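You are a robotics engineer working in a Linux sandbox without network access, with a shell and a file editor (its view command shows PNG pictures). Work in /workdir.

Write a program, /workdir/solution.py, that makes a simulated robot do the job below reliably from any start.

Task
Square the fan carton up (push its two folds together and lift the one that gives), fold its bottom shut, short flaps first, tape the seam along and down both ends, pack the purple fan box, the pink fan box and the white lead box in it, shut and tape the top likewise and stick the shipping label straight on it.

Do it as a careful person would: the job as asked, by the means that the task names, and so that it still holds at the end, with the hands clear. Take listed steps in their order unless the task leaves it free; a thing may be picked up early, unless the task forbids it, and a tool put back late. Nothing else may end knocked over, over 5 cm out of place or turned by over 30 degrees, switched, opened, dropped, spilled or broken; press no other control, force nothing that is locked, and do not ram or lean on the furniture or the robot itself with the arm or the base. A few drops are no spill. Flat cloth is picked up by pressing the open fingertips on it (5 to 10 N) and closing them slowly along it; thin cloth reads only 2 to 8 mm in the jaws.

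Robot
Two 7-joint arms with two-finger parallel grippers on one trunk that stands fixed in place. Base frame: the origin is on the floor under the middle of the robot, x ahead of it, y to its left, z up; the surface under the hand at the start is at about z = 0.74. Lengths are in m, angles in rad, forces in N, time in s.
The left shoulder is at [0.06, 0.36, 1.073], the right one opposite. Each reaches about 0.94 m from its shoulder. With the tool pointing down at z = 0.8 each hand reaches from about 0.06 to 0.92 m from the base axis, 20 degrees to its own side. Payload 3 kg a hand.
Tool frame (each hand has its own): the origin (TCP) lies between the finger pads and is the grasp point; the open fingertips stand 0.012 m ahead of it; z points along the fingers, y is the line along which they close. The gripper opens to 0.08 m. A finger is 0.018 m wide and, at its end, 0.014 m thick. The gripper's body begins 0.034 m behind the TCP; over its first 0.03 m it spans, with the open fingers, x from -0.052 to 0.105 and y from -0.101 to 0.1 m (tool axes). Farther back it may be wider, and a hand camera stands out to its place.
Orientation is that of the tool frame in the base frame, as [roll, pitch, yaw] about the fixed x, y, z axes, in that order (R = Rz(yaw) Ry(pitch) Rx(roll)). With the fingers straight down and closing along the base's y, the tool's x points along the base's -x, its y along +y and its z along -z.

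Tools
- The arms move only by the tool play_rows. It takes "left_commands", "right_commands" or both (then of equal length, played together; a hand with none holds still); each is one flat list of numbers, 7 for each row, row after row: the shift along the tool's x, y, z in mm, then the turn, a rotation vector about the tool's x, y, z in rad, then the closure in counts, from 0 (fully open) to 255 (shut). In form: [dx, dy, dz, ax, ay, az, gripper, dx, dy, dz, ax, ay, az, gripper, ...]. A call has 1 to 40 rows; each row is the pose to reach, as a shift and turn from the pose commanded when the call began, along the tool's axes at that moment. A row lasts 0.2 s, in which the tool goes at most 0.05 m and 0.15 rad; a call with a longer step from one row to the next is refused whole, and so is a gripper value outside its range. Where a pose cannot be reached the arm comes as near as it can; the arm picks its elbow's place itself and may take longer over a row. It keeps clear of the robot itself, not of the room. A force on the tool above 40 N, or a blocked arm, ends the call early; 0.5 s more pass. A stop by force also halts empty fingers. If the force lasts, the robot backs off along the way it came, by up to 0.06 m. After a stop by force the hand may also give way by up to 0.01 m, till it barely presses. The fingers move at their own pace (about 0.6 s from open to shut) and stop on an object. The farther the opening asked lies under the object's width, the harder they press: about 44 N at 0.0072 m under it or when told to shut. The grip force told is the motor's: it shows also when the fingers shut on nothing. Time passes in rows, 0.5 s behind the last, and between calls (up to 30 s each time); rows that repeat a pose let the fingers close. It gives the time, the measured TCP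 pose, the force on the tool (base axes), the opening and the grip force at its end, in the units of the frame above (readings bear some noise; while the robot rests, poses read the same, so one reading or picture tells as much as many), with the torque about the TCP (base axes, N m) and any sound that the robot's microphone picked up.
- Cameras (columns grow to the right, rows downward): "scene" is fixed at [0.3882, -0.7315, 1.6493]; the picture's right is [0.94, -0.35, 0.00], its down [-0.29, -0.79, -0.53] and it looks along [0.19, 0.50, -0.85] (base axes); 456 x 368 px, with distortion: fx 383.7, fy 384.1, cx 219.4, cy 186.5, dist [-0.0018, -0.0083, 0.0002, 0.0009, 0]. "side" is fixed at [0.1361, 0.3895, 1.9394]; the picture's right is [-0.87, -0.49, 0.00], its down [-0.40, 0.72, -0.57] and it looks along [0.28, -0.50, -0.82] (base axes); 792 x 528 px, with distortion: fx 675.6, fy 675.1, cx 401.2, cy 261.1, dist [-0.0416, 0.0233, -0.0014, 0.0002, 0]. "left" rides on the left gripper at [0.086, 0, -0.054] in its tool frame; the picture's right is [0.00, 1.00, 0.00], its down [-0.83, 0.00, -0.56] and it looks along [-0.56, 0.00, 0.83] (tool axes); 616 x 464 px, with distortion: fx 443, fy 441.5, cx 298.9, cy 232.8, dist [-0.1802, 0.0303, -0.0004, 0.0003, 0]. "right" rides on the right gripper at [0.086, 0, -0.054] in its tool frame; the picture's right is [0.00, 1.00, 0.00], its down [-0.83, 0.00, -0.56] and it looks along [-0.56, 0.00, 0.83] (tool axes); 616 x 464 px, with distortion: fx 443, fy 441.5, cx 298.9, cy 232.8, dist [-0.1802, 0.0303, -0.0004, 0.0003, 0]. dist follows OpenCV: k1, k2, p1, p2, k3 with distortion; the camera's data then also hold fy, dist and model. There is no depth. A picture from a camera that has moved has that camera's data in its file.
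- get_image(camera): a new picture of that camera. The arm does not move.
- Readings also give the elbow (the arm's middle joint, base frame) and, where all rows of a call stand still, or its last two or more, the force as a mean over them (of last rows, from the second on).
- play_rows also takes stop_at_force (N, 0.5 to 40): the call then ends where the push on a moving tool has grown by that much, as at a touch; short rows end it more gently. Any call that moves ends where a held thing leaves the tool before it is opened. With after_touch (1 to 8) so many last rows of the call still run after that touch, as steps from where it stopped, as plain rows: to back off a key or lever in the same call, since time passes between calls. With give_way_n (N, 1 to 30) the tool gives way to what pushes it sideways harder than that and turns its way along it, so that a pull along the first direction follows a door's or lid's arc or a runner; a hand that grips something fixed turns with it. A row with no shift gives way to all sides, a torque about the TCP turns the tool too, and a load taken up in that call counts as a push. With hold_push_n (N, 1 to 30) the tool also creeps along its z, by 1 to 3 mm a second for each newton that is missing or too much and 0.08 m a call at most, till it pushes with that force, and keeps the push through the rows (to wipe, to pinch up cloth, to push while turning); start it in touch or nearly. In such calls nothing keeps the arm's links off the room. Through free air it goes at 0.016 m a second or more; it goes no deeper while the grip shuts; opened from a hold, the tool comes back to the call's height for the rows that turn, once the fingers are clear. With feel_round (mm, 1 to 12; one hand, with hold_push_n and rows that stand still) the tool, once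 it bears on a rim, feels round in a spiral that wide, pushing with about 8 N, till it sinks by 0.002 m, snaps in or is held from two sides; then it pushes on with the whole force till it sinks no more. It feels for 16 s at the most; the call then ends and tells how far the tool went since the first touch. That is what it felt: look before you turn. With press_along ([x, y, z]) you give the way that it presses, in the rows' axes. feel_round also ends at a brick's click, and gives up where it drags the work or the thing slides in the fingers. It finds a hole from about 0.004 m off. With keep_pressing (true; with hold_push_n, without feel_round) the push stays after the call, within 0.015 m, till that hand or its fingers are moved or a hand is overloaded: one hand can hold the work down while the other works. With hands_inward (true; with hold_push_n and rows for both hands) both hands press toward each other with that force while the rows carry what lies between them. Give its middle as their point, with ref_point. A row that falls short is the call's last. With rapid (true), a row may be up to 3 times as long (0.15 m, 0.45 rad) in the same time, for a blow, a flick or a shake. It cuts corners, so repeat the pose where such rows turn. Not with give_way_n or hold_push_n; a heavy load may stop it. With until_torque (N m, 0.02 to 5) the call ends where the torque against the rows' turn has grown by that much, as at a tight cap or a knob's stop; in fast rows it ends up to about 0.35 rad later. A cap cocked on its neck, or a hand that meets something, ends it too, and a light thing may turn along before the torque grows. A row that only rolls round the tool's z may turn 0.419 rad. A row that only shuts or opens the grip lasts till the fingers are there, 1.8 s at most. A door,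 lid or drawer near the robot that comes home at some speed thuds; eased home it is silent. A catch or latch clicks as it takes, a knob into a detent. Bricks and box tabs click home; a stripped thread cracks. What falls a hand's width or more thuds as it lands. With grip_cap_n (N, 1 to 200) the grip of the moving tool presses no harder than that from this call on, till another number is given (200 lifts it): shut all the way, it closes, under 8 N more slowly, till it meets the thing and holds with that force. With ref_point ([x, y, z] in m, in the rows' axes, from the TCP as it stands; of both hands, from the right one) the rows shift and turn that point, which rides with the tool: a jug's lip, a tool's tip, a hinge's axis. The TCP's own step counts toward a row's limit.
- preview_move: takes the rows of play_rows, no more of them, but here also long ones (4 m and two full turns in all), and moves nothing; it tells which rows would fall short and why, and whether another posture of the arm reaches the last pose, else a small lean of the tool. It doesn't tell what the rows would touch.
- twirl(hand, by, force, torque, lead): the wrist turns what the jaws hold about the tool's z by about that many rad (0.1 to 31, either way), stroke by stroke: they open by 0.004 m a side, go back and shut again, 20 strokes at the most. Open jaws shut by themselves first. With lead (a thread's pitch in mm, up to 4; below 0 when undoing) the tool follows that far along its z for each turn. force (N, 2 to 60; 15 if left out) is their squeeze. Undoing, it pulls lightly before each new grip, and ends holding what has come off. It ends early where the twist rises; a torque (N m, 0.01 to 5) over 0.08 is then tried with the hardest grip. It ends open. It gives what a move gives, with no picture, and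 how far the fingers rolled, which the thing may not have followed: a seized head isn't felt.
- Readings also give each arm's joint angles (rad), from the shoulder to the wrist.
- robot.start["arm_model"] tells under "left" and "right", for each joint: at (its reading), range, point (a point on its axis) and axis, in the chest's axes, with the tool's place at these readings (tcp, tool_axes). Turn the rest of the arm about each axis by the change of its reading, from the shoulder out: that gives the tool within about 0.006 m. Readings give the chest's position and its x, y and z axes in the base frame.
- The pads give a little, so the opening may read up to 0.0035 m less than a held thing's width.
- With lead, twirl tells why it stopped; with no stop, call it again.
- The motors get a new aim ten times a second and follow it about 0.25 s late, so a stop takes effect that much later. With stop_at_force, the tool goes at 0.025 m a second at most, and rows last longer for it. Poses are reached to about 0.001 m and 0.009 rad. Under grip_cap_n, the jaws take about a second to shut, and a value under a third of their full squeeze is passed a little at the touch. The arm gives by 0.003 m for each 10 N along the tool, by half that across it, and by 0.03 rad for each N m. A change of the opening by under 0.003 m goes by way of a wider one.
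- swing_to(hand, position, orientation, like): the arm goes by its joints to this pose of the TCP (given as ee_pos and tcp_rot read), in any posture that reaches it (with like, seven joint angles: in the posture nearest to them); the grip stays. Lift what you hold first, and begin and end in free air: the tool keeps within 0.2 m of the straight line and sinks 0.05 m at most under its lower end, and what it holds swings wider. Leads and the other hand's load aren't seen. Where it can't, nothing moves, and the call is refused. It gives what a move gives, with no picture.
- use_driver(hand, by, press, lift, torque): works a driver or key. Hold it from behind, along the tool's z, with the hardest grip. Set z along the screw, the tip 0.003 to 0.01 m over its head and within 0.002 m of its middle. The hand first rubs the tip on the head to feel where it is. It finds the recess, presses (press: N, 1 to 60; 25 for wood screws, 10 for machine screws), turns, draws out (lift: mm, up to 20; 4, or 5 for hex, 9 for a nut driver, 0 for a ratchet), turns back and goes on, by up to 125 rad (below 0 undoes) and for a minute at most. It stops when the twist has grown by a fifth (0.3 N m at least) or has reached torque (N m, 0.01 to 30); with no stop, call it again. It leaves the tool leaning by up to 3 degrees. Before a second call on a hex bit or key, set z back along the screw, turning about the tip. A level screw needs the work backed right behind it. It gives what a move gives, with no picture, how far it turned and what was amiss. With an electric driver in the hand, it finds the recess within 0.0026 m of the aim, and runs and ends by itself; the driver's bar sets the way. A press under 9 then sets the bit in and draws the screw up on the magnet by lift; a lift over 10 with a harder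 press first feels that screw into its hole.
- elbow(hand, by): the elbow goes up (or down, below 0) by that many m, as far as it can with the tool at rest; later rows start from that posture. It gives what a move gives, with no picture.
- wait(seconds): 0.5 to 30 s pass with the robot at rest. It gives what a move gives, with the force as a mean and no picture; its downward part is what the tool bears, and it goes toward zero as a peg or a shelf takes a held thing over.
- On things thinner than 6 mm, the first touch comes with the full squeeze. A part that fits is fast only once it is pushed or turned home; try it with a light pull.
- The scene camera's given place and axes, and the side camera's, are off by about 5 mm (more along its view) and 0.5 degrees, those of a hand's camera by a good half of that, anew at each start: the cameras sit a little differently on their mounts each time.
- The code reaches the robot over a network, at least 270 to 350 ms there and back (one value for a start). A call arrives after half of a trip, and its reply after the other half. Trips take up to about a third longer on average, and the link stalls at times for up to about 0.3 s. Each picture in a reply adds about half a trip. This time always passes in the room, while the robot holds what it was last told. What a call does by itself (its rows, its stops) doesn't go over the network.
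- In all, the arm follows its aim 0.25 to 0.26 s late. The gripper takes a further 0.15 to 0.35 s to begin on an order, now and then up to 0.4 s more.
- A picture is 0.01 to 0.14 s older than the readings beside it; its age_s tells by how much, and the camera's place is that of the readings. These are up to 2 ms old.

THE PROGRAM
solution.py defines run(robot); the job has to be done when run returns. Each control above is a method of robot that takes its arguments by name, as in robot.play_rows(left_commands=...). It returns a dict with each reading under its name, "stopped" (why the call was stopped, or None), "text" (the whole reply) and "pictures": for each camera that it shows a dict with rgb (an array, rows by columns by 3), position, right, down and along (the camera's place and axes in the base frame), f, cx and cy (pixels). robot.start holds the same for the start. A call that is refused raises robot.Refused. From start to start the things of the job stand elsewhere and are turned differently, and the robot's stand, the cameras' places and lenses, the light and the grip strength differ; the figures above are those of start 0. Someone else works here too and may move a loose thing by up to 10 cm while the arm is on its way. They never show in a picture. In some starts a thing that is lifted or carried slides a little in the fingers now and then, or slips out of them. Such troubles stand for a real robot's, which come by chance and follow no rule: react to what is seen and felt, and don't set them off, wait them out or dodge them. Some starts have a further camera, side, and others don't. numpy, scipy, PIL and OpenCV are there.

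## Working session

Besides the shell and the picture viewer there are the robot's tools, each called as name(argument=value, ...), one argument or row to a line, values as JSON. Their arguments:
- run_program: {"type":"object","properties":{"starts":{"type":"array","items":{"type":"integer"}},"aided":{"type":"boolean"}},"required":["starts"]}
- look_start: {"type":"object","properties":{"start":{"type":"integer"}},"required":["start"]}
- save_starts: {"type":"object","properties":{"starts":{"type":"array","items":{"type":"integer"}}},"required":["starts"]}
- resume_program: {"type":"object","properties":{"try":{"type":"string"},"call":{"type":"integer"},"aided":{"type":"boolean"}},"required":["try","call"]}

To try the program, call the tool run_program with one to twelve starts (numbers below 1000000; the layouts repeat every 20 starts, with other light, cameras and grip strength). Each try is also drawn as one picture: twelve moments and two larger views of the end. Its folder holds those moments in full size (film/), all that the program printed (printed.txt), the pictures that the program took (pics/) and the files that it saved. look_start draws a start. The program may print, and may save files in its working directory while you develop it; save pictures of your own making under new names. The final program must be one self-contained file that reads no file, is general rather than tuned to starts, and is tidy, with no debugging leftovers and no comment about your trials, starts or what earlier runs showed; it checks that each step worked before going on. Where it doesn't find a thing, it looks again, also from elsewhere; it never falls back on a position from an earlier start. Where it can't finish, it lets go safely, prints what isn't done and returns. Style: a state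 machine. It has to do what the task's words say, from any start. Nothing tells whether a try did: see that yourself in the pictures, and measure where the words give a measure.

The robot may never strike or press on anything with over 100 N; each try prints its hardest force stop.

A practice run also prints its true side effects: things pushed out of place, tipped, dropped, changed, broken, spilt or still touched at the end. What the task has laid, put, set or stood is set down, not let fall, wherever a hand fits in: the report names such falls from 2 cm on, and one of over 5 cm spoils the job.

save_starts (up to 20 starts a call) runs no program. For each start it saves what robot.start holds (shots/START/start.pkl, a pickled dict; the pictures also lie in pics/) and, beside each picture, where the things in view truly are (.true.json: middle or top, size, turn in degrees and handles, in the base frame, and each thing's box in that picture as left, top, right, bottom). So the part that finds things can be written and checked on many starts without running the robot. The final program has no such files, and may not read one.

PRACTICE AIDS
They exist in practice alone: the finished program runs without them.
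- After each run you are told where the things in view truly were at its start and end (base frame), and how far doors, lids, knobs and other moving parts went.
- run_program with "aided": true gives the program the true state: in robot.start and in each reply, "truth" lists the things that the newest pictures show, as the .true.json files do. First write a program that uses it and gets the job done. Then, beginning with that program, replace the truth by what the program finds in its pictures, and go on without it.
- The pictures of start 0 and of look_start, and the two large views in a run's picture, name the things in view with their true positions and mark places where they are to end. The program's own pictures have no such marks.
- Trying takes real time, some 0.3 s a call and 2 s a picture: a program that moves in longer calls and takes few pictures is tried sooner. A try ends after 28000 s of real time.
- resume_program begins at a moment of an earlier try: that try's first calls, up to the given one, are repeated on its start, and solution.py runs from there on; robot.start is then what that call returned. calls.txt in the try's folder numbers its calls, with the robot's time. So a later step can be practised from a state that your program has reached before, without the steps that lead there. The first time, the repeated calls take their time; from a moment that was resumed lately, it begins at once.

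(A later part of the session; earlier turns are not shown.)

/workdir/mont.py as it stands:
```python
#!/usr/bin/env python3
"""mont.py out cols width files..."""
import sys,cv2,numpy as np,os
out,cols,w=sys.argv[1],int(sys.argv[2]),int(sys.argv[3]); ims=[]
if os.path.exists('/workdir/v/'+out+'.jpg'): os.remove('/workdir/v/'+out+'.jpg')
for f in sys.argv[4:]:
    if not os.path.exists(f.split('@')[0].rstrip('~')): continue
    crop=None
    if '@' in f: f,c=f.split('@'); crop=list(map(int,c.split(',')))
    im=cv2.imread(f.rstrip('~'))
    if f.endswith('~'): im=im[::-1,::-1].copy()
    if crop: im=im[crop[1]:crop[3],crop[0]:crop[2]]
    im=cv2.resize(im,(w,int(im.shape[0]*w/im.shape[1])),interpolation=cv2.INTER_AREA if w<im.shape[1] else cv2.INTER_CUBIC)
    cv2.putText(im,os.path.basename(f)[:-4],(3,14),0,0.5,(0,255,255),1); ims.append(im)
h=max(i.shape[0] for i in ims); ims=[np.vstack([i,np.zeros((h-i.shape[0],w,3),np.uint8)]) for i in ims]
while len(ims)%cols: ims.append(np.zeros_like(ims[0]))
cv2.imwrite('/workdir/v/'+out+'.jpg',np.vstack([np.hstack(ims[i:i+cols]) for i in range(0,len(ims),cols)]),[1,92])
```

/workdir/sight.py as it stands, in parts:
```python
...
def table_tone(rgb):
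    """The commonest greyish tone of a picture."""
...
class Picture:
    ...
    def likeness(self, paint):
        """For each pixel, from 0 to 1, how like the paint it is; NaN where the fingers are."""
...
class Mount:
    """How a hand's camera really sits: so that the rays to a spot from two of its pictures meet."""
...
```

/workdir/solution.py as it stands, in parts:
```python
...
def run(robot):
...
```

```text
start 544: the program ran to its end; ended at 1293 s after 566 calls; force stops 0; side effects: none; picture: runs/074_start544/film.png
truly, at the start (base frame, m): purple fan box middle [0.404, 0.074, 0.778], turned -90.0 degrees; fan carton inside top [0.403, -0.12, 0.843], turned -90.0 degrees; pink fan box middle [0.361, 0.295, 0.778], turned -160.0 degrees; white lead box middle [0.529, 0.243, 0.76], turned -3.0 degrees; shipping label middle [0.568, 0.11, 0.815], turned -90.0 degrees; red scrap tray middle [0.548, 0.425, 0.755], turned -90.0 degrees; fan carton left top flap middle [0.545, -0.1, 0.749], turned to 0.0 degrees (shut 90.0, open 0.0); fan carton front top flap middle [0.549, -0.12, 0.742], turned to 0.0 degrees (shut 90.0, open 0.0); fan carton left wall middle [0.448, -0.1, 0.749], turned to 2.0 degrees (shut 90.0, open 0.0); leaflet middle [0.787, -0.24, 0.873], turned -90.0 degrees; new impeller middle [0.423, 0.465, 0.752], turned -90.0 degrees; label feeder middle [0.594, 0.11, 0.777], turned -90.0 degrees; fan carton back top flap middle [0.549, -0.32, 0.753], turned to 0.0 degrees (shut 90.0, open 0.0); fan carton back wall middle [0.448, -0.32, 0.753], turned to 178.0 degrees (shut 90.0, open 0.0); fan carton left bottom flap middle [0.351, -0.1, 0.749], turned to 0.0 degrees (shut 90.0, open 0.0); fan carton front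 bottom flap middle [0.347, -0.12, 0.742], turned to 0.0 degrees (shut 90.0, open 0.0)
truly, at the end (base frame, m): fan carton middle [0.453, -0.023, 0.792], turned 0.0 degrees; purple fan box middle [0.542, -0.122, 0.785], turned -178.0 degrees; fan carton inside top [0.452, -0.125, 0.748], turned 0.0 degrees; white lead box middle [0.454, -0.123, 0.763], turned 0.0 degrees; shipping label middle [0.447, -0.075, 0.846], turned -90.0 degrees; fan carton back top flap middle [0.455, -0.176, 0.843], turned to 89.6 degrees (shut 90.0, open 0.0); fan carton front top flap middle [0.453, -0.074, 0.843], turned to 90.0 degrees (shut 90.0, open 0.0); fan carton left top flap middle [0.382, -0.124, 0.839], turned to 89.8 degrees (shut 90.0, open 0.0); fan carton right top flap middle [0.525, -0.126, 0.839], turned to 89.8 degrees (shut 90.0, open 0.0); fan carton back wall middle [0.455, -0.227, 0.792], turned to 90.8 degrees (shut 90.0, open 0.0); fan carton left wall middle [0.332, -0.125, 0.792], turned to 89.2 degrees (shut 90.0, open 0.0)
truly, parts that move: fan carton left top flap turns from 90 (shut) to 0 (open) degrees: 0 at the start, -0.3 to 96.4 on the way, 89.8 at the end; fan carton front top flap turns from 90 (shut) to 0 (open) degrees: 0 at the start, -0.8 to 90.2 on the way, 90 at the end; fan carton left wall turns from 90 (shut) to 0 (open) degrees: 2 at the start, 2 to 135 on the way, 89.2 at the end; fan carton back top flap turns from 90 (shut) to 0 (open) degrees: 0 at the start, -17.5 to 90.2 on the way, 89.6 at the end; fan carton back wall turns from 90 (shut) to 0 (open) degrees: 178 at the start, 45 to 178 on the way, 90.8 at the end; fan carton left bottom flap turns from 90 (shut) to 0 (open) degrees: 0 at the start, 0 to 96.2 on the way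, 89.8 at the end; fan carton front bottom flap turns from 90 (shut) to 0 (open) degrees: 0 at the start, -0.4 to 90.2 on the way, 90 at the end; fan carton right wall turns from 90 (shut) to 0 (open) degrees: 2 at the start, 2 to 135 on the way, 89.2 at the end
survey
make_room
stand_up
check_standing
square
fold_short
fold_long
fetch_gun
start_tape
run_tape
end_tape
return_gun
check_tape
turn_over
check_turned
pack
check_box
pack
check_box
pack
check_box
square
fold_short
fold_long
fetch_gun
  fetch_gun failed: a move went wrong: stopped in row 10 (right hand): the held thing left the tool; the commanded pose is now the measured one
recover_gun
check_tape
fetch_gun
start_tape
run_tape
end_tape
return_gun
check_tape
face_feeder
label
press_label
check_label
All done.

start 545: the program ran to its end; ended at 1363 s after 567 calls; force stops 0; side effects: none; picture: runs/074_start545/film.png
truly, at the start (base frame, m): fan carton middle [0.448, -0.17, 0.742], turned -90.0 degrees; purple fan box middle [0.385, 0.088, 0.778], turned -90.0 degrees; fan carton inside top [0.403, -0.17, 0.843], turned -90.0 degrees; pink fan box middle [0.342, 0.25, 0.778], turned -66.0 degrees; white lead box middle [0.398, 0.009, 0.76], turned -89.0 degrees; shipping label middle [0.568, 0.06, 0.815], turned -90.0 degrees; label feeder middle [0.594, 0.06, 0.777], turned -90.0 degrees; fan carton back top flap middle [0.549, -0.37, 0.753], turned to 0.0 degrees (shut 90.0, open 0.0); leaflet middle [0.787, -0.29, 0.873], turned -90.0 degrees; fan carton right top flap middle [0.545, -0.39, 0.745], turned to -0.0 degrees (shut 90.0, open 0.0); fan carton back wall middle [0.448, -0.37, 0.753], turned to 178.0 degrees (shut 90.0, open 0.0); red scrap tray middle [0.548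, 0.375, 0.755], turned -90.0 degrees; fan carton right wall middle [0.448, -0.39, 0.745], turned to 2.0 degrees (shut 90.0, open 0.0); fan carton front top flap middle [0.549, -0.17, 0.742], turned to 0.0 degrees (shut 90.0, open 0.0); fan carton left top flap middle [0.545, -0.15, 0.749], turned to 0.0 degrees (shut 90.0, open 0.0); red tape gun middle [0.457, -0.611, 0.769], turned 10.0 degrees
truly, at the end (base frame, m): fan carton middle [0.456, -0.072, 0.792], turned 0.0 degrees; purple fan box middle [0.548, -0.173, 0.785], turned 1.0 degrees; fan carton inside top [0.456, -0.174, 0.748], turned 0.0 degrees; pink fan box middle [0.37, -0.175, 0.785], turned 2.0 degrees; white lead box middle [0.457, -0.175, 0.765], turned 0.0 degrees; shipping label middle [0.449, -0.126, 0.845], turned -91.0 degrees; fan carton back top flap middle [0.459, -0.225, 0.843], turned to 89.6 degrees (shut 90.0, open 0.0); fan carton front top flap middle [0.456, -0.123, 0.843], turned to 90.0 degrees (shut 90.0, open 0.0); fan carton left top flap middle [0.387, -0.173, 0.839], turned to 89.8 degrees (shut 90.0, open 0.0); fan carton right top flap middle [0.529, -0.175, 0.839], turned to 89.8 degrees (shut 90.0, open 0.0); fan carton back wall middle [0.459, -0.276, 0.792], turned to 91.0 degrees (shut 90.0, open 0.0); fan carton left wall middle [0.336, -0.173, 0.792], turned to 89.0 degrees (shut 90.0, open 0.0)
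truly, parts that move: fan carton back top flap turns from 90 (shut) to 0 (open) degrees: 0 at the start, -17.4 to 90.2 on the way, 89.6 at the end; fan carton right top flap turns from 90 (shut) to 0 (open) degrees: -0 at the start, -0.2 to 95.1 on the way, 89.8 at the end; fan carton back wall turns from 90 (shut) to 0 (open) degrees: 178 at the start, 45 to 178 on the way, 91 at the end; fan carton right wall turns from 90 (shut) to 0 (open) degrees: 2 at the start, 2 to 135 on the way, 89 at the end; fan carton front top flap turns from 90 (shut) to 0 (open) degrees: 0 at the start, -1 to 90.2 on the way, 90 at the end; fan carton left top flap turns from 90 (shut) to 0 (open) degrees: 0 at the start, 0 to 96.5 on the way, 89.8 at the end; fan carton back bottom flap turns from 90 (shut) to 0 (open) degrees: 0 at the start, -19.2 to 90.2 on the way, 90 at the end; fan carton right bottom flap turns from 90 (shut) to 0 (open) degrees: -0 at the start, -0 to 97.5 on the way, 89.8 at the end
survey
make_room
stand_up
check_standing
square
fold_short
fold_long
fetch_gun
start_tape
run_tape
end_tape
return_gun
check_tape
turn_over
check_turned
pack
  pack failed: a move went wrong: stopped in row 15 (left hand): the held thing left the tool; the commanded pose is now the measured one
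check_box
find_box
pack
check_box
pack
check_box
pack
check_box
square
fold_short
fold_long
fetch_gun
start_tape
run_tape
end_tape
return_gun
check_tape
face_feeder
label
press_label
check_label
All done.

start 546: the program ran to its end; ended at 1198 s after 509 calls; force stops 0; side effects: none; picture: runs/074_start546/film.png
truly, at the start (base frame, m): fan carton middle [0.466, -0.114, 0.742], turned -80.0 degrees; purple fan box middle [0.504, 0.168, 0.778], turned -97.0 degrees; fan carton inside top [0.422, -0.122, 0.843], turned -80.0 degrees; pink fan box middle [0.569, 0.271, 0.778], turned 77.0 degrees; white lead box middle [0.448, 0.082, 0.76], turned -79.0 degrees; shipping label middle [0.679, 0.138, 0.815], turned -103.0 degrees; new impeller middle [0.523, 0.465, 0.752], turned -90.0 degrees; label feeder middle [0.704, 0.132, 0.777], turned -103.0 degrees; fan carton back top flap middle [0.601, -0.292, 0.753], turned to 0.0 degrees (shut 90.0, open 0.0); fan carton back wall middle [0.502, -0.31, 0.753], turned to 178.0 degrees (shut 90.0, open 0.0); red scrap tray middle [0.648, 0.425, 0.755], turned -90.0 degrees; fan carton left top flap middle [0.558, -0.077, 0.749], turned to 0.0 degrees (shut 90.0, open 0.0); fan carton front top flap middle [0.566, -0.096, 0.742], turned to 0.0 degrees (shut 90.0, open 0.0); fan carton left wall middle [0.462, -0.094, 0.749], turned to 2.0 degrees (shut 90.0, open 0.0); broken impeller middle [0.443, 0.545, 0.752], turned -90.0 degrees; fan carton back bottom flap middle [0.402, -0.328, 0.753], turned to 0.0 degrees (shut 90.0, open 0.0)
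truly, at the end (base frame, m): fan carton middle [0.489, -0.053, 0.792], turned 22.0 degrees; purple fan box middle [0.611, -0.111, 0.785], turned 23.0 degrees; fan carton inside top [0.527, -0.148, 0.748], turned 22.0 degrees; pink fan box middle [0.448, -0.179, 0.785], turned -157.0 degrees; white lead box middle [0.528, -0.146, 0.765], turned 23.0 degrees; shipping label middle [0.507, -0.105, 0.845], turned -68.0 degrees; fan carton front top flap middle [0.508, -0.1, 0.843], turned to 90.0 degrees (shut 90.0, open 0.0); fan carton back top flap middle [0.55, -0.193, 0.843], turned to 89.6 degrees (shut 90.0, open 0.0); fan carton left top flap middle [0.462, -0.173, 0.839], turned to 89.8 degrees (shut 90.0, open 0.0); fan carton right top flap middle [0.595, -0.121, 0.839], turned to 89.8 degrees (shut 90.0, open 0.0); fan carton back wall middle [0.569, -0.24, 0.792], turned to 91.3 degrees (shut 90.0, open 0.0); fan carton left wall middle [0.416, -0.193, 0.792], turned to 88.7 degrees (shut 90.0, open 0.0)
truly, parts that move: fan carton back top flap turns from 90 (shut) to 0 (open) degrees: 0 at the start, -17.1 to 90.2 on the way, 89.6 at the end; fan carton back wall turns from 90 (shut) to 0 (open) degrees: 178 at the start, 45 to 178 on the way, 91.3 at the end; fan carton left top flap turns from 90 (shut) to 0 (open) degrees: 0 at the start, 0 to 94.7 on the way, 89.8 at the end; fan carton front top flap turns from 90 (shut) to 0 (open) degrees: 0 at the start, -0.5 to 90.2 on the way, 90 at the end; fan carton left wall turns from 90 (shut) to 0 (open) degrees: 2 at the start, 2 to 135 on the way, 88.7 at the end; fan carton back bottom flap turns from 90 (shut) to 0 (open) degrees: 0 at the start, -17.4 to 90.2 on the way, 90 at the end; fan carton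 right bottom flap turns from 90 (shut) to 0 (open) degrees: -0 at the start, -0 to 94.7 on the way, 89.8 at the end; fan carton right wall turns from 90 (shut) to 0 (open) degrees: 2 at the start, 2 to 135 on the way, 88.7 at the end
survey
make_room
stand_up
check_standing
square
fold_short
fold_long
fetch_gun
start_tape
run_tape
end_tape
return_gun
check_tape
turn_over
check_turned
pack
check_box
pack
check_box
pack
check_box
square
fold_short
fold_long
fetch_gun
start_tape
run_tape
end_tape
return_gun
check_tape
face_feeder
label
press_label
check_label
All done.

start 547: the program ran to its end; ended at 1184 s after 509 calls; force stops 0; side effects: none; picture: runs/074_start547/film.png
truly, at the start (base frame, m): fan carton middle [0.448, -0.07, 0.742], turned -90.0 degrees; purple fan box middle [0.385, 0.188, 0.778], turned -90.0 degrees; fan carton inside top [0.403, -0.07, 0.843], turned -90.0 degrees; pink fan box middle [0.343, 0.3, 0.778], turned -71.0 degrees; white lead box middle [0.398, 0.109, 0.76], turned -89.0 degrees; shipping label middle [0.568, 0.16, 0.815], turned -90.0 degrees; leaflet middle [0.787, -0.19, 0.873], turned -90.0 degrees; label feeder middle [0.594, 0.16, 0.777], turned -90.0 degrees; fan carton back top flap middle [0.549, -0.27, 0.753], turned to 0.0 degrees (shut 90.0, open 0.0); fan carton left top flap middle [0.545, -0.05, 0.749], turned to 0.0 degrees (shut 90.0, open 0.0); fan carton front top flap middle [0.549, -0.07, 0.742], turned to 0.0 degrees (shut 90.0, open 0.0); red scrap tray middle [0.548, 0.475, 0.755], turned -90.0 degrees; new impeller middle [0.423, 0.515, 0.752], turned -90.0 degrees; fan carton back wall middle [0.448, -0.27, 0.753], turned to 178.0 degrees (shut 90.0, open 0.0);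 fan carton left wall middle [0.448, -0.05, 0.749], turned to 2.0 degrees (shut 90.0, open 0.0)
truly, at the end (base frame, m): fan carton middle [0.455, -0.017, 0.792], turned 0.0 degrees; purple fan box middle [0.548, -0.116, 0.785], turned 2.0 degrees; fan carton inside top [0.455, -0.119, 0.748], turned 0.0 degrees; pink fan box middle [0.371, -0.12, 0.785], turned 2.0 degrees; white lead box middle [0.459, -0.116, 0.765], turned 2.0 degrees; shipping label middle [0.446, -0.07, 0.845], turned -91.0 degrees; fan carton back top flap middle [0.461, -0.17, 0.843], turned to 89.6 degrees (shut 90.0, open 0.0); fan carton front top flap middle [0.455, -0.068, 0.843], turned to 90.1 degrees (shut 90.0, open 0.0); fan carton left top flap middle [0.387, -0.118, 0.839], turned to 89.8 degrees (shut 90.0, open 0.0); fan carton right top flap middle [0.53, -0.121, 0.839], turned to 89.8 degrees (shut 90.0, open 0.0); fan carton back wall middle [0.461, -0.221, 0.792], turned to 91.8 degrees (shut 90.0, open 0.0); fan carton left wall middle [0.336, -0.119, 0.792], turned to 88.2 degrees (shut 90.0, open 0.0)
truly, parts that move: fan carton back top flap turns from 90 (shut) to 0 (open) degrees: 0 at the start, -18.2 to 90.2 on the way, 89.6 at the end; fan carton left top flap turns from 90 (shut) to 0 (open) degrees: 0 at the start, 0 to 94.3 on the way, 89.8 at the end; fan carton front top flap turns from 90 (shut) to 0 (open) degrees: 0 at the start, -0.6 to 90.2 on the way, 90.1 at the end; fan carton back wall turns from 90 (shut) to 0 (open) degrees: 178 at the start, 45 to 178 on the way, 91.8 at the end; fan carton left wall turns from 90 (shut) to 0 (open) degrees: 2 at the start, 2 to 135 on the way, 88.2 at the end; fan carton back bottom flap turns from 90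 (shut) to 0 (open) degrees: 0 at the start, -17.4 to 90.2 on the way, 90 at the end; fan carton right wall turns from 90 (shut) to 0 (open) degrees: 2 at the start, 2 to 135 on the way, 88.2 at the end; fan carton right top flap turns from 90 (shut) to 0 (open) degrees: -0 at the start, -0 to 95.1 on the way, 89.8 at the end
survey
make_room
stand_up
check_standing
square
fold_short
fold_long
fetch_gun
start_tape
run_tape
end_tape
return_gun
check_tape
turn_over
check_turned
pack
check_box
pack
check_box
pack
check_box
square
fold_short
fold_long
fetch_gun
start_tape
run_tape
end_tape
return_gun
check_tape
face_feeder
label
press_label
check_label
All done.

start 548: the program ran to its end; ended at 1234 s after 536 calls; force stops 0; side effects: none; picture: runs/074_start548/film.png
truly, at the start (base frame, m): fan carton middle [0.419, -0.13, 0.742], turned -81.0 degrees; purple fan box middle [0.369, 0.127, 0.778], turned -91.0 degrees; fan carton inside top [0.375, -0.137, 0.843], turned -81.0 degrees; pink fan box middle [0.464, 0.256, 0.778], turned 61.0 degrees; white lead box middle [0.411, 0.046, 0.76], turned -81.0 degrees; shipping label middle [0.631, 0.094, 0.815], turned -115.0 degrees; label feeder middle [0.654, 0.083, 0.777], turned -115.0 degrees; fan carton left top flap middle [0.512, -0.096, 0.749], turned to 0.0 degrees (shut 90.0, open 0.0); fan carton back top flap middle [0.549, -0.313, 0.753], turned to 0.0 degrees (shut 90.0, open 0.0); fan carton front top flap middle [0.519, -0.115, 0.742], turned to 0.0 degrees (shut 90.0, open 0.0); fan carton left wall middle [0.416, -0.11, 0.749], turned to 2.0 degrees (shut 90.0, open 0.0); fan carton back wall middle [0.449, -0.328, 0.753], turned to 178.0 degrees (shut 90.0, open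 0.0); red scrap tray middle [0.548, 0.425, 0.755], turned -90.0 degrees; leaflet middle [0.806, -0.283, 0.873], turned -90.0 degrees; fan carton left bottom flap middle [0.32, -0.125, 0.749], turned to 0.0 degrees (shut 90.0, open 0.0); fan carton back bottom flap middle [0.349, -0.343, 0.753], turned to 0.0 degrees (shut 90.0, open 0.0)
truly, at the end (base frame, m): fan carton middle [0.456, -0.018, 0.792], turned 0.0 degrees; purple fan box middle [0.547, -0.117, 0.785], turned 2.0 degrees; fan carton inside top [0.456, -0.12, 0.748], turned 0.0 degrees; shipping label middle [0.451, -0.071, 0.845], turned -92.0 degrees; fan carton back top flap middle [0.462, -0.171, 0.843], turned to 89.6 degrees (shut 90.0, open 0.0); fan carton front top flap middle [0.456, -0.069, 0.843], turned to 90.0 degrees (shut 90.0, open 0.0); fan carton left top flap middle [0.388, -0.118, 0.839], turned to 89.8 degrees (shut 90.0, open 0.0); fan carton right top flap middle [0.53, -0.122, 0.839], turned to 89.8 degrees (shut 90.0, open 0.0); fan carton back wall middle [0.461, -0.222, 0.792], turned to 91.8 degrees (shut 90.0, open 0.0); fan carton left wall middle [0.337, -0.119, 0.792], turned to 88.2 degrees (shut 90.0, open 0.0)
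truly, parts that move: fan carton left top flap turns from 90 (shut) to 0 (open) degrees: 0 at the start, 0 to 95.6 on the way, 89.8 at the end; fan carton back top flap turns from 90 (shut) to 0 (open) degrees: 0 at the start, -18.2 to 90.2 on the way, 89.6 at the end; fan carton front top flap turns from 90 (shut) to 0 (open) degrees: 0 at the start, -0.9 to 90.2 on the way, 90 at the end; fan carton left wall turns from 90 (shut) to 0 (open) degrees: 2 at the start, 2 to 135 on the way, 88.2 at the end; fan carton back wall turns from 90 (shut) to 0 (open) degrees: 178 at the start, 45 to 178 on the way, 91.8 at the end; fan carton left bottom flap turns from 90 (shut) to 0 (open) degrees: 0 at the start, 0 to 96.3 on the way, 89.8 at the end; fan carton back bottom flap turns from 90 (shut) to 0 (open) degrees: 0 at the start, -16.5 to 90.2 on the way, 90 at the end; fan carton right bottom flap turns from 90 (shut) to 0 (open) degrees: -0 at the start, -0 to 95.8 on the way, 89.8 at the end
survey
make_room
stand_up
check_standing
square
fold_short
fold_long
fetch_gun
start_tape
run_tape
end_tape
return_gun
check_tape
turn_over
check_turned
pack
check_box
pack
check_box
pack
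check_box
square
fold_short
fold_long
fetch_gun
start_tape
run_tape
end_tape
return_gun
check_tape
face_feeder
label
press_label
check_label
All done.

start 549: the program ran to its end; ended at 1130 s after 480 calls; force stops 0; side effects: none; picture: runs/074_start549/film.png
truly, at the start (base frame, m): fan carton middle [0.487, -0.208, 0.742], turned -88.0 degrees; purple fan box middle [0.495, 0.035, 0.778], turned -87.0 degrees; fan carton inside top [0.442, -0.21, 0.843], turned -88.0 degrees; pink fan box middle [0.57, 0.172, 0.778], turned -108.0 degrees; white lead box middle [0.435, -0.042, 0.76], turned -85.0 degrees; shipping label middle [0.662, 0.004, 0.815], turned -89.0 degrees; fan carton back top flap middle [0.595, -0.404, 0.753], turned to 0.0 degrees (shut 90.0, open 0.0); fan carton back wall middle [0.494, -0.408, 0.753], turned to 178.0 degrees (shut 90.0, open 0.0); fan carton left top flap middle [0.584, -0.185, 0.749], turned to 0.0 degrees (shut 90.0, open 0.0); fan carton front top flap middle [0.588, -0.205, 0.742], turned to 0.0 degrees (shut 90.0, open 0.0); label feeder middle [0.688, 0.005, 0.777], turned -89.0 degrees; fan carton left wall middle [0.486, -0.188, 0.749], turned to 2.0 degrees (shut 90.0, open 0.0); fan carton back bottom flap middle [0.393, -0.412, 0.753], turned to 0.0 degrees (shut 90.0, open 0.0); fan carton right bottom flap middle [0.398, -0.432, 0.745], turned to -0.0 degrees (shut 90.0, open 0.0); fan carton left bottom flap middle [0.389, -0.192, 0.749], turned to 0.0 degrees (shut 90.0, open 0.0); fan carton front bottom flap middle [0.386, -0.212, 0.742], turned to 0.0 degrees (shut 90.0, open 0.0)
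truly, at the end (base frame, m): fan carton middle [0.5, -0.129, 0.792], turned 18.0 degrees; purple fan box middle [0.618, -0.198, 0.785], turned 18.0 degrees; fan carton inside top [0.532, -0.226, 0.748], turned 18.0 degrees; pink fan box middle [0.45, -0.256, 0.785], turned -161.0 degrees; white lead box middle [0.533, -0.223, 0.763], turned 19.0 degrees; shipping label middle [0.511, -0.184, 0.845], turned -72.0 degrees; fan carton back top flap middle [0.551, -0.274, 0.843], turned to 89.6 degrees (shut 90.0, open 0.0); fan carton left top flap middle [0.466, -0.248, 0.839], turned to 89.9 degrees (shut 90.0, open 0.0); fan carton front top flap middle [0.516, -0.177, 0.843], turned to 90.1 degrees (shut 90.0, open 0.0); fan carton right top flap middle [0.601, -0.204, 0.839], turned to 89.9 degrees (shut 90.0, open 0.0); fan carton back wall middle [0.567, -0.322, 0.792], turned to 90.7 degrees (shut 90.0, open 0.0); fan carton left wall middle [0.418, -0.264, 0.792], turned to 89.3 degrees (shut 90.0, open 0.0)
truly, parts that move: fan carton back top flap turns from 90 (shut) to 0 (open) degrees: 0 at the start, -17.2 to 90.2 on the way, 89.6 at the end; fan carton back wall turns from 90 (shut) to 0 (open) degrees: 178 at the start, 45 to 178 on the way, 90.7 at the end; fan carton left top flap turns from 90 (shut) to 0 (open) degrees: 0 at the start, 0 to 94.6 on the way, 89.9 at the end; fan carton front top flap turns from 90 (shut) to 0 (open) degrees: 0 at the start, 0 to 90.2 on the way, 90.1 at the end; fan carton left wall turns from 90 (shut) to 0 (open) degrees: 2 at the start, 2 to 135 on the way, 89.3 at the end; fan carton back bottom flap turns from 90 (shut) to 0 (open) degrees: 0 at the start, -18.5 to 90.2 on the way, 90 at the end; fan carton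 right bottom flap turns from 90 (shut) to 0 (open) degrees: -0 at the start, -0 to 95.4 on the way, 89.8 at the end; fan carton left bottom flap turns from 90 (shut) to 0 (open) degrees: 0 at the start, 0 to 96.5 on the way, 89.8 at the end
survey
make_room
stand_up
check_standing
square
fold_short
fold_long
fetch_gun
start_tape
run_tape
end_tape
return_gun
check_tape
turn_over
check_turned
pack
check_box
pack
check_box
pack
check_box
square
fold_short
fold_long
fetch_gun
start_tape
run_tape
end_tape
return_gun
check_tape
face_feeder
label
press_label
check_label
All done.
```

```bash
cd /workdir && export OMP_NUM_THREADS=1 OPENBLAS_NUM_THREADS=1 && cmp solution.py bak/solution_074.py && cmp solution.py runs/074_start549/solution.py && echo same && python3 t_check.py 074 && cat > t_full.py <<'E'
import sys,glob,json,subprocess
for f in ('core.py','things.py','sight.py'): exec(open('/workdir/'+f).read())
def load(f):
    d=json.load(open(f[:-3]+'json')); d['rgb']=cv2.imread(f)[...,::-1].copy(); return d
out=[]
for s in (541,544,548,537,545):
    F=sorted(glob.glob('runs/074_start%d/pics/*_right.png'%s),key=lambda f:int(f.split('/')[-1].split('_')[0]))
    g=table_tone(load(F[1])['rgb'])
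    for f in F[::-1]:
        p=Picture(load(f),Mount(),g,0.08)
        if (p.likeness('purple')>.5).mean()>0.003: out.append(f); break
out.append(sorted(glob.glob('runs/074_start538/film/11*'))[0])
print(out); subprocess.run(['python3','mont.py','a','3','460']+out)
E
python3 t_full.py
```

```text
same
['runs/074_start541/pics/375_right.png', 'runs/074_start544/pics/388_right.png', 'runs/074_start548/pics/444_right.png', 'runs/074_start537/pics/623_right.png', 'runs/074_start545/pics/420_right.png', 'runs/074_start538/film/11_1269s.png']
```

View /workdir/v/chk.jpg

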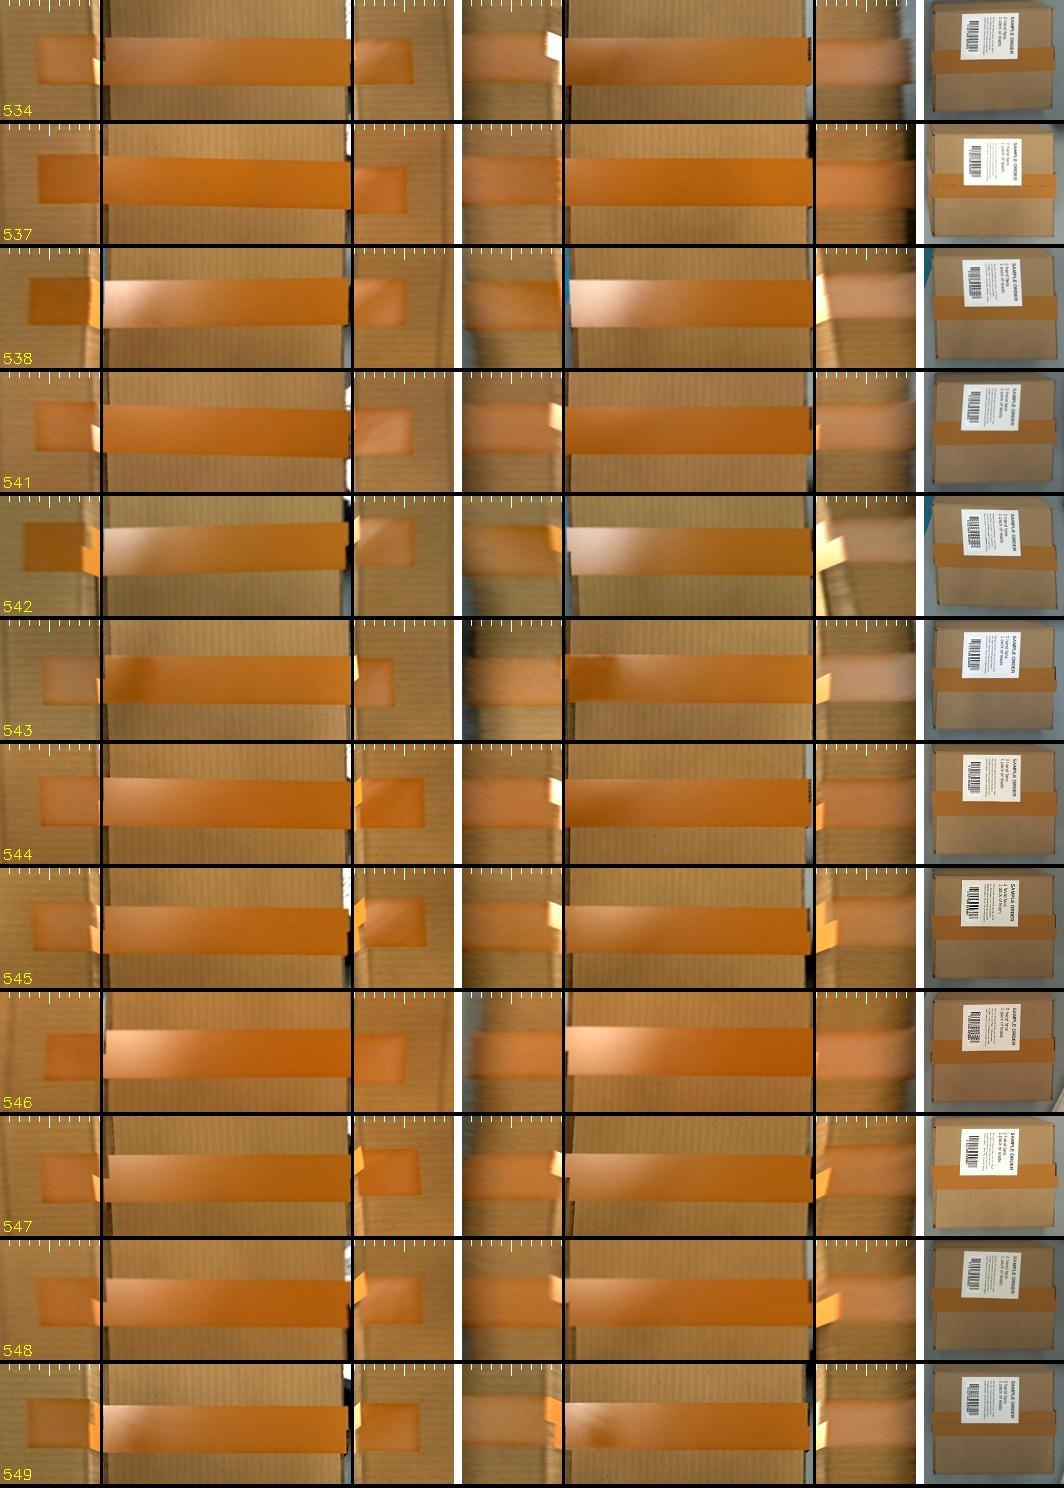

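View /workdir/v/a.jpg

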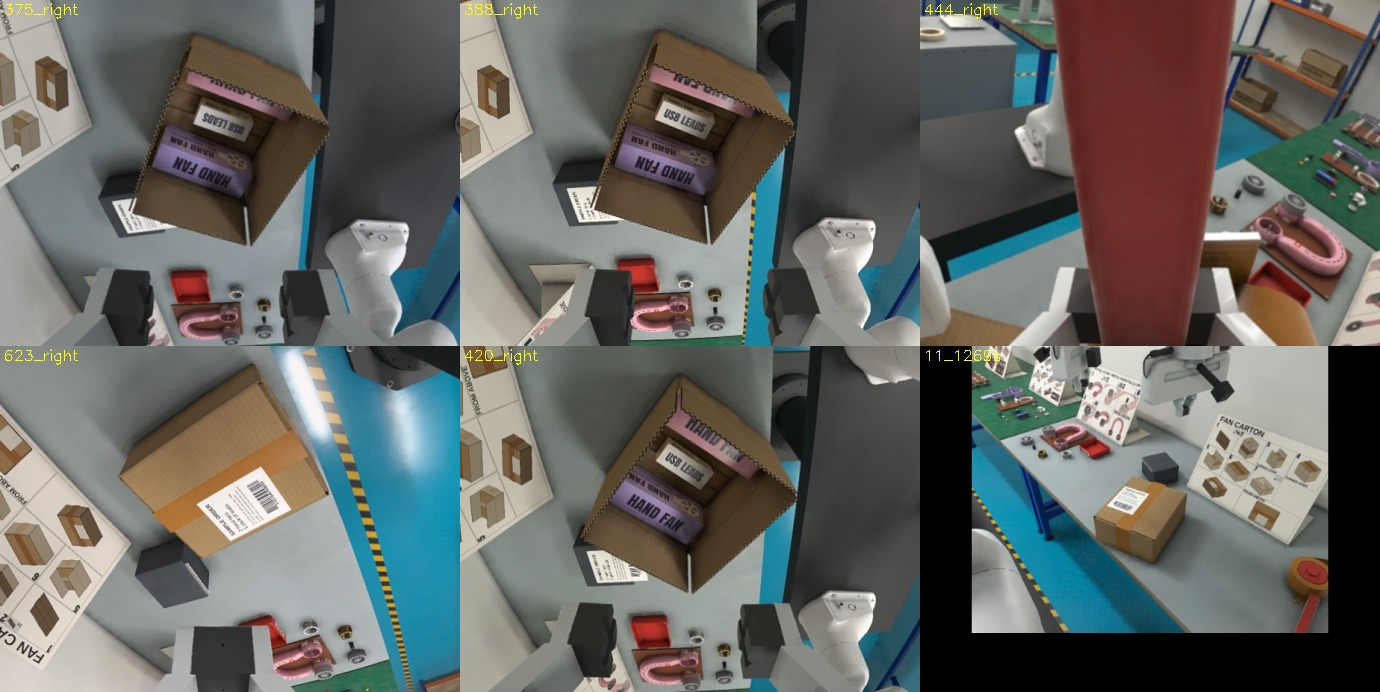

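```bash
cd /workdir && export OMP_NUM_THREADS=1 OPENBLAS_NUM_THREADS=1 && sed -i 's/(541,544,548,537,545)/(548,)/; s/>0.003/>0.012/; s/074_start538\/film/074_start548\/film/' t_full.py && python3 t_full.py; grep -n -i "truth\|open(\|pickle\|trial\|debug\|TODO\|layout\|start [0-9]\|run [0-9]" solution.py; grep -n "^import\|^from\|print(" solution.py; cmp solution.py runs/074_start549/solution.py && echo "solution.py is the file that was tried"
```

```text
['runs/074_start548/pics/388_right.png', 'runs/074_start548/film/11_1234s.png']
5:from collections import Counter
6:from contextlib import suppress
7:from functools import partial
8:from itertools import product
10:import cv2
11:import numpy as np
12:from scipy.ndimage import binary_fill_holes
13:from scipy.spatial.transform import Rotation
1976:        print('  %s failed: %s' % (action.__name__, trouble))
1984:        print(state.__name__)
1993:    print('Not done: %s.' % '; '.join(job.to_do) if job.to_do else 'All done.')
solution.py is the file that was tried
```

View /workdir/v/a.jpg

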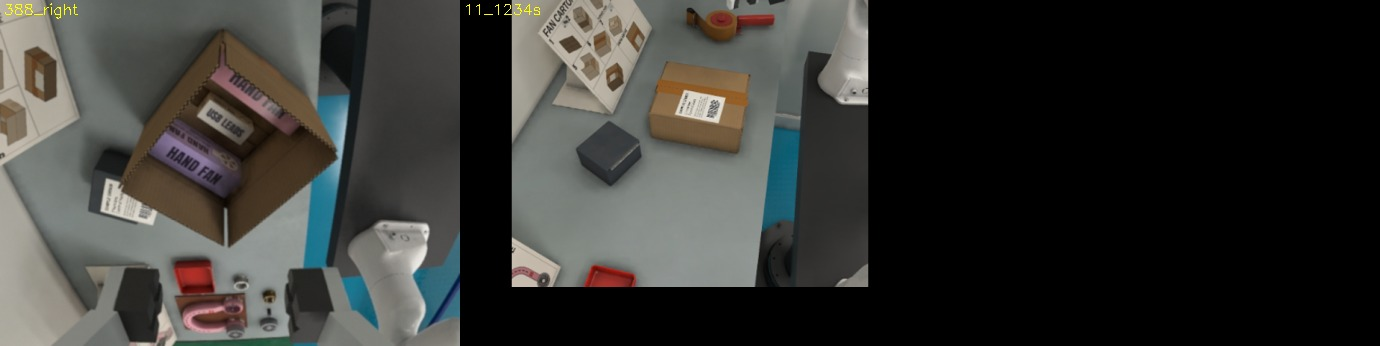

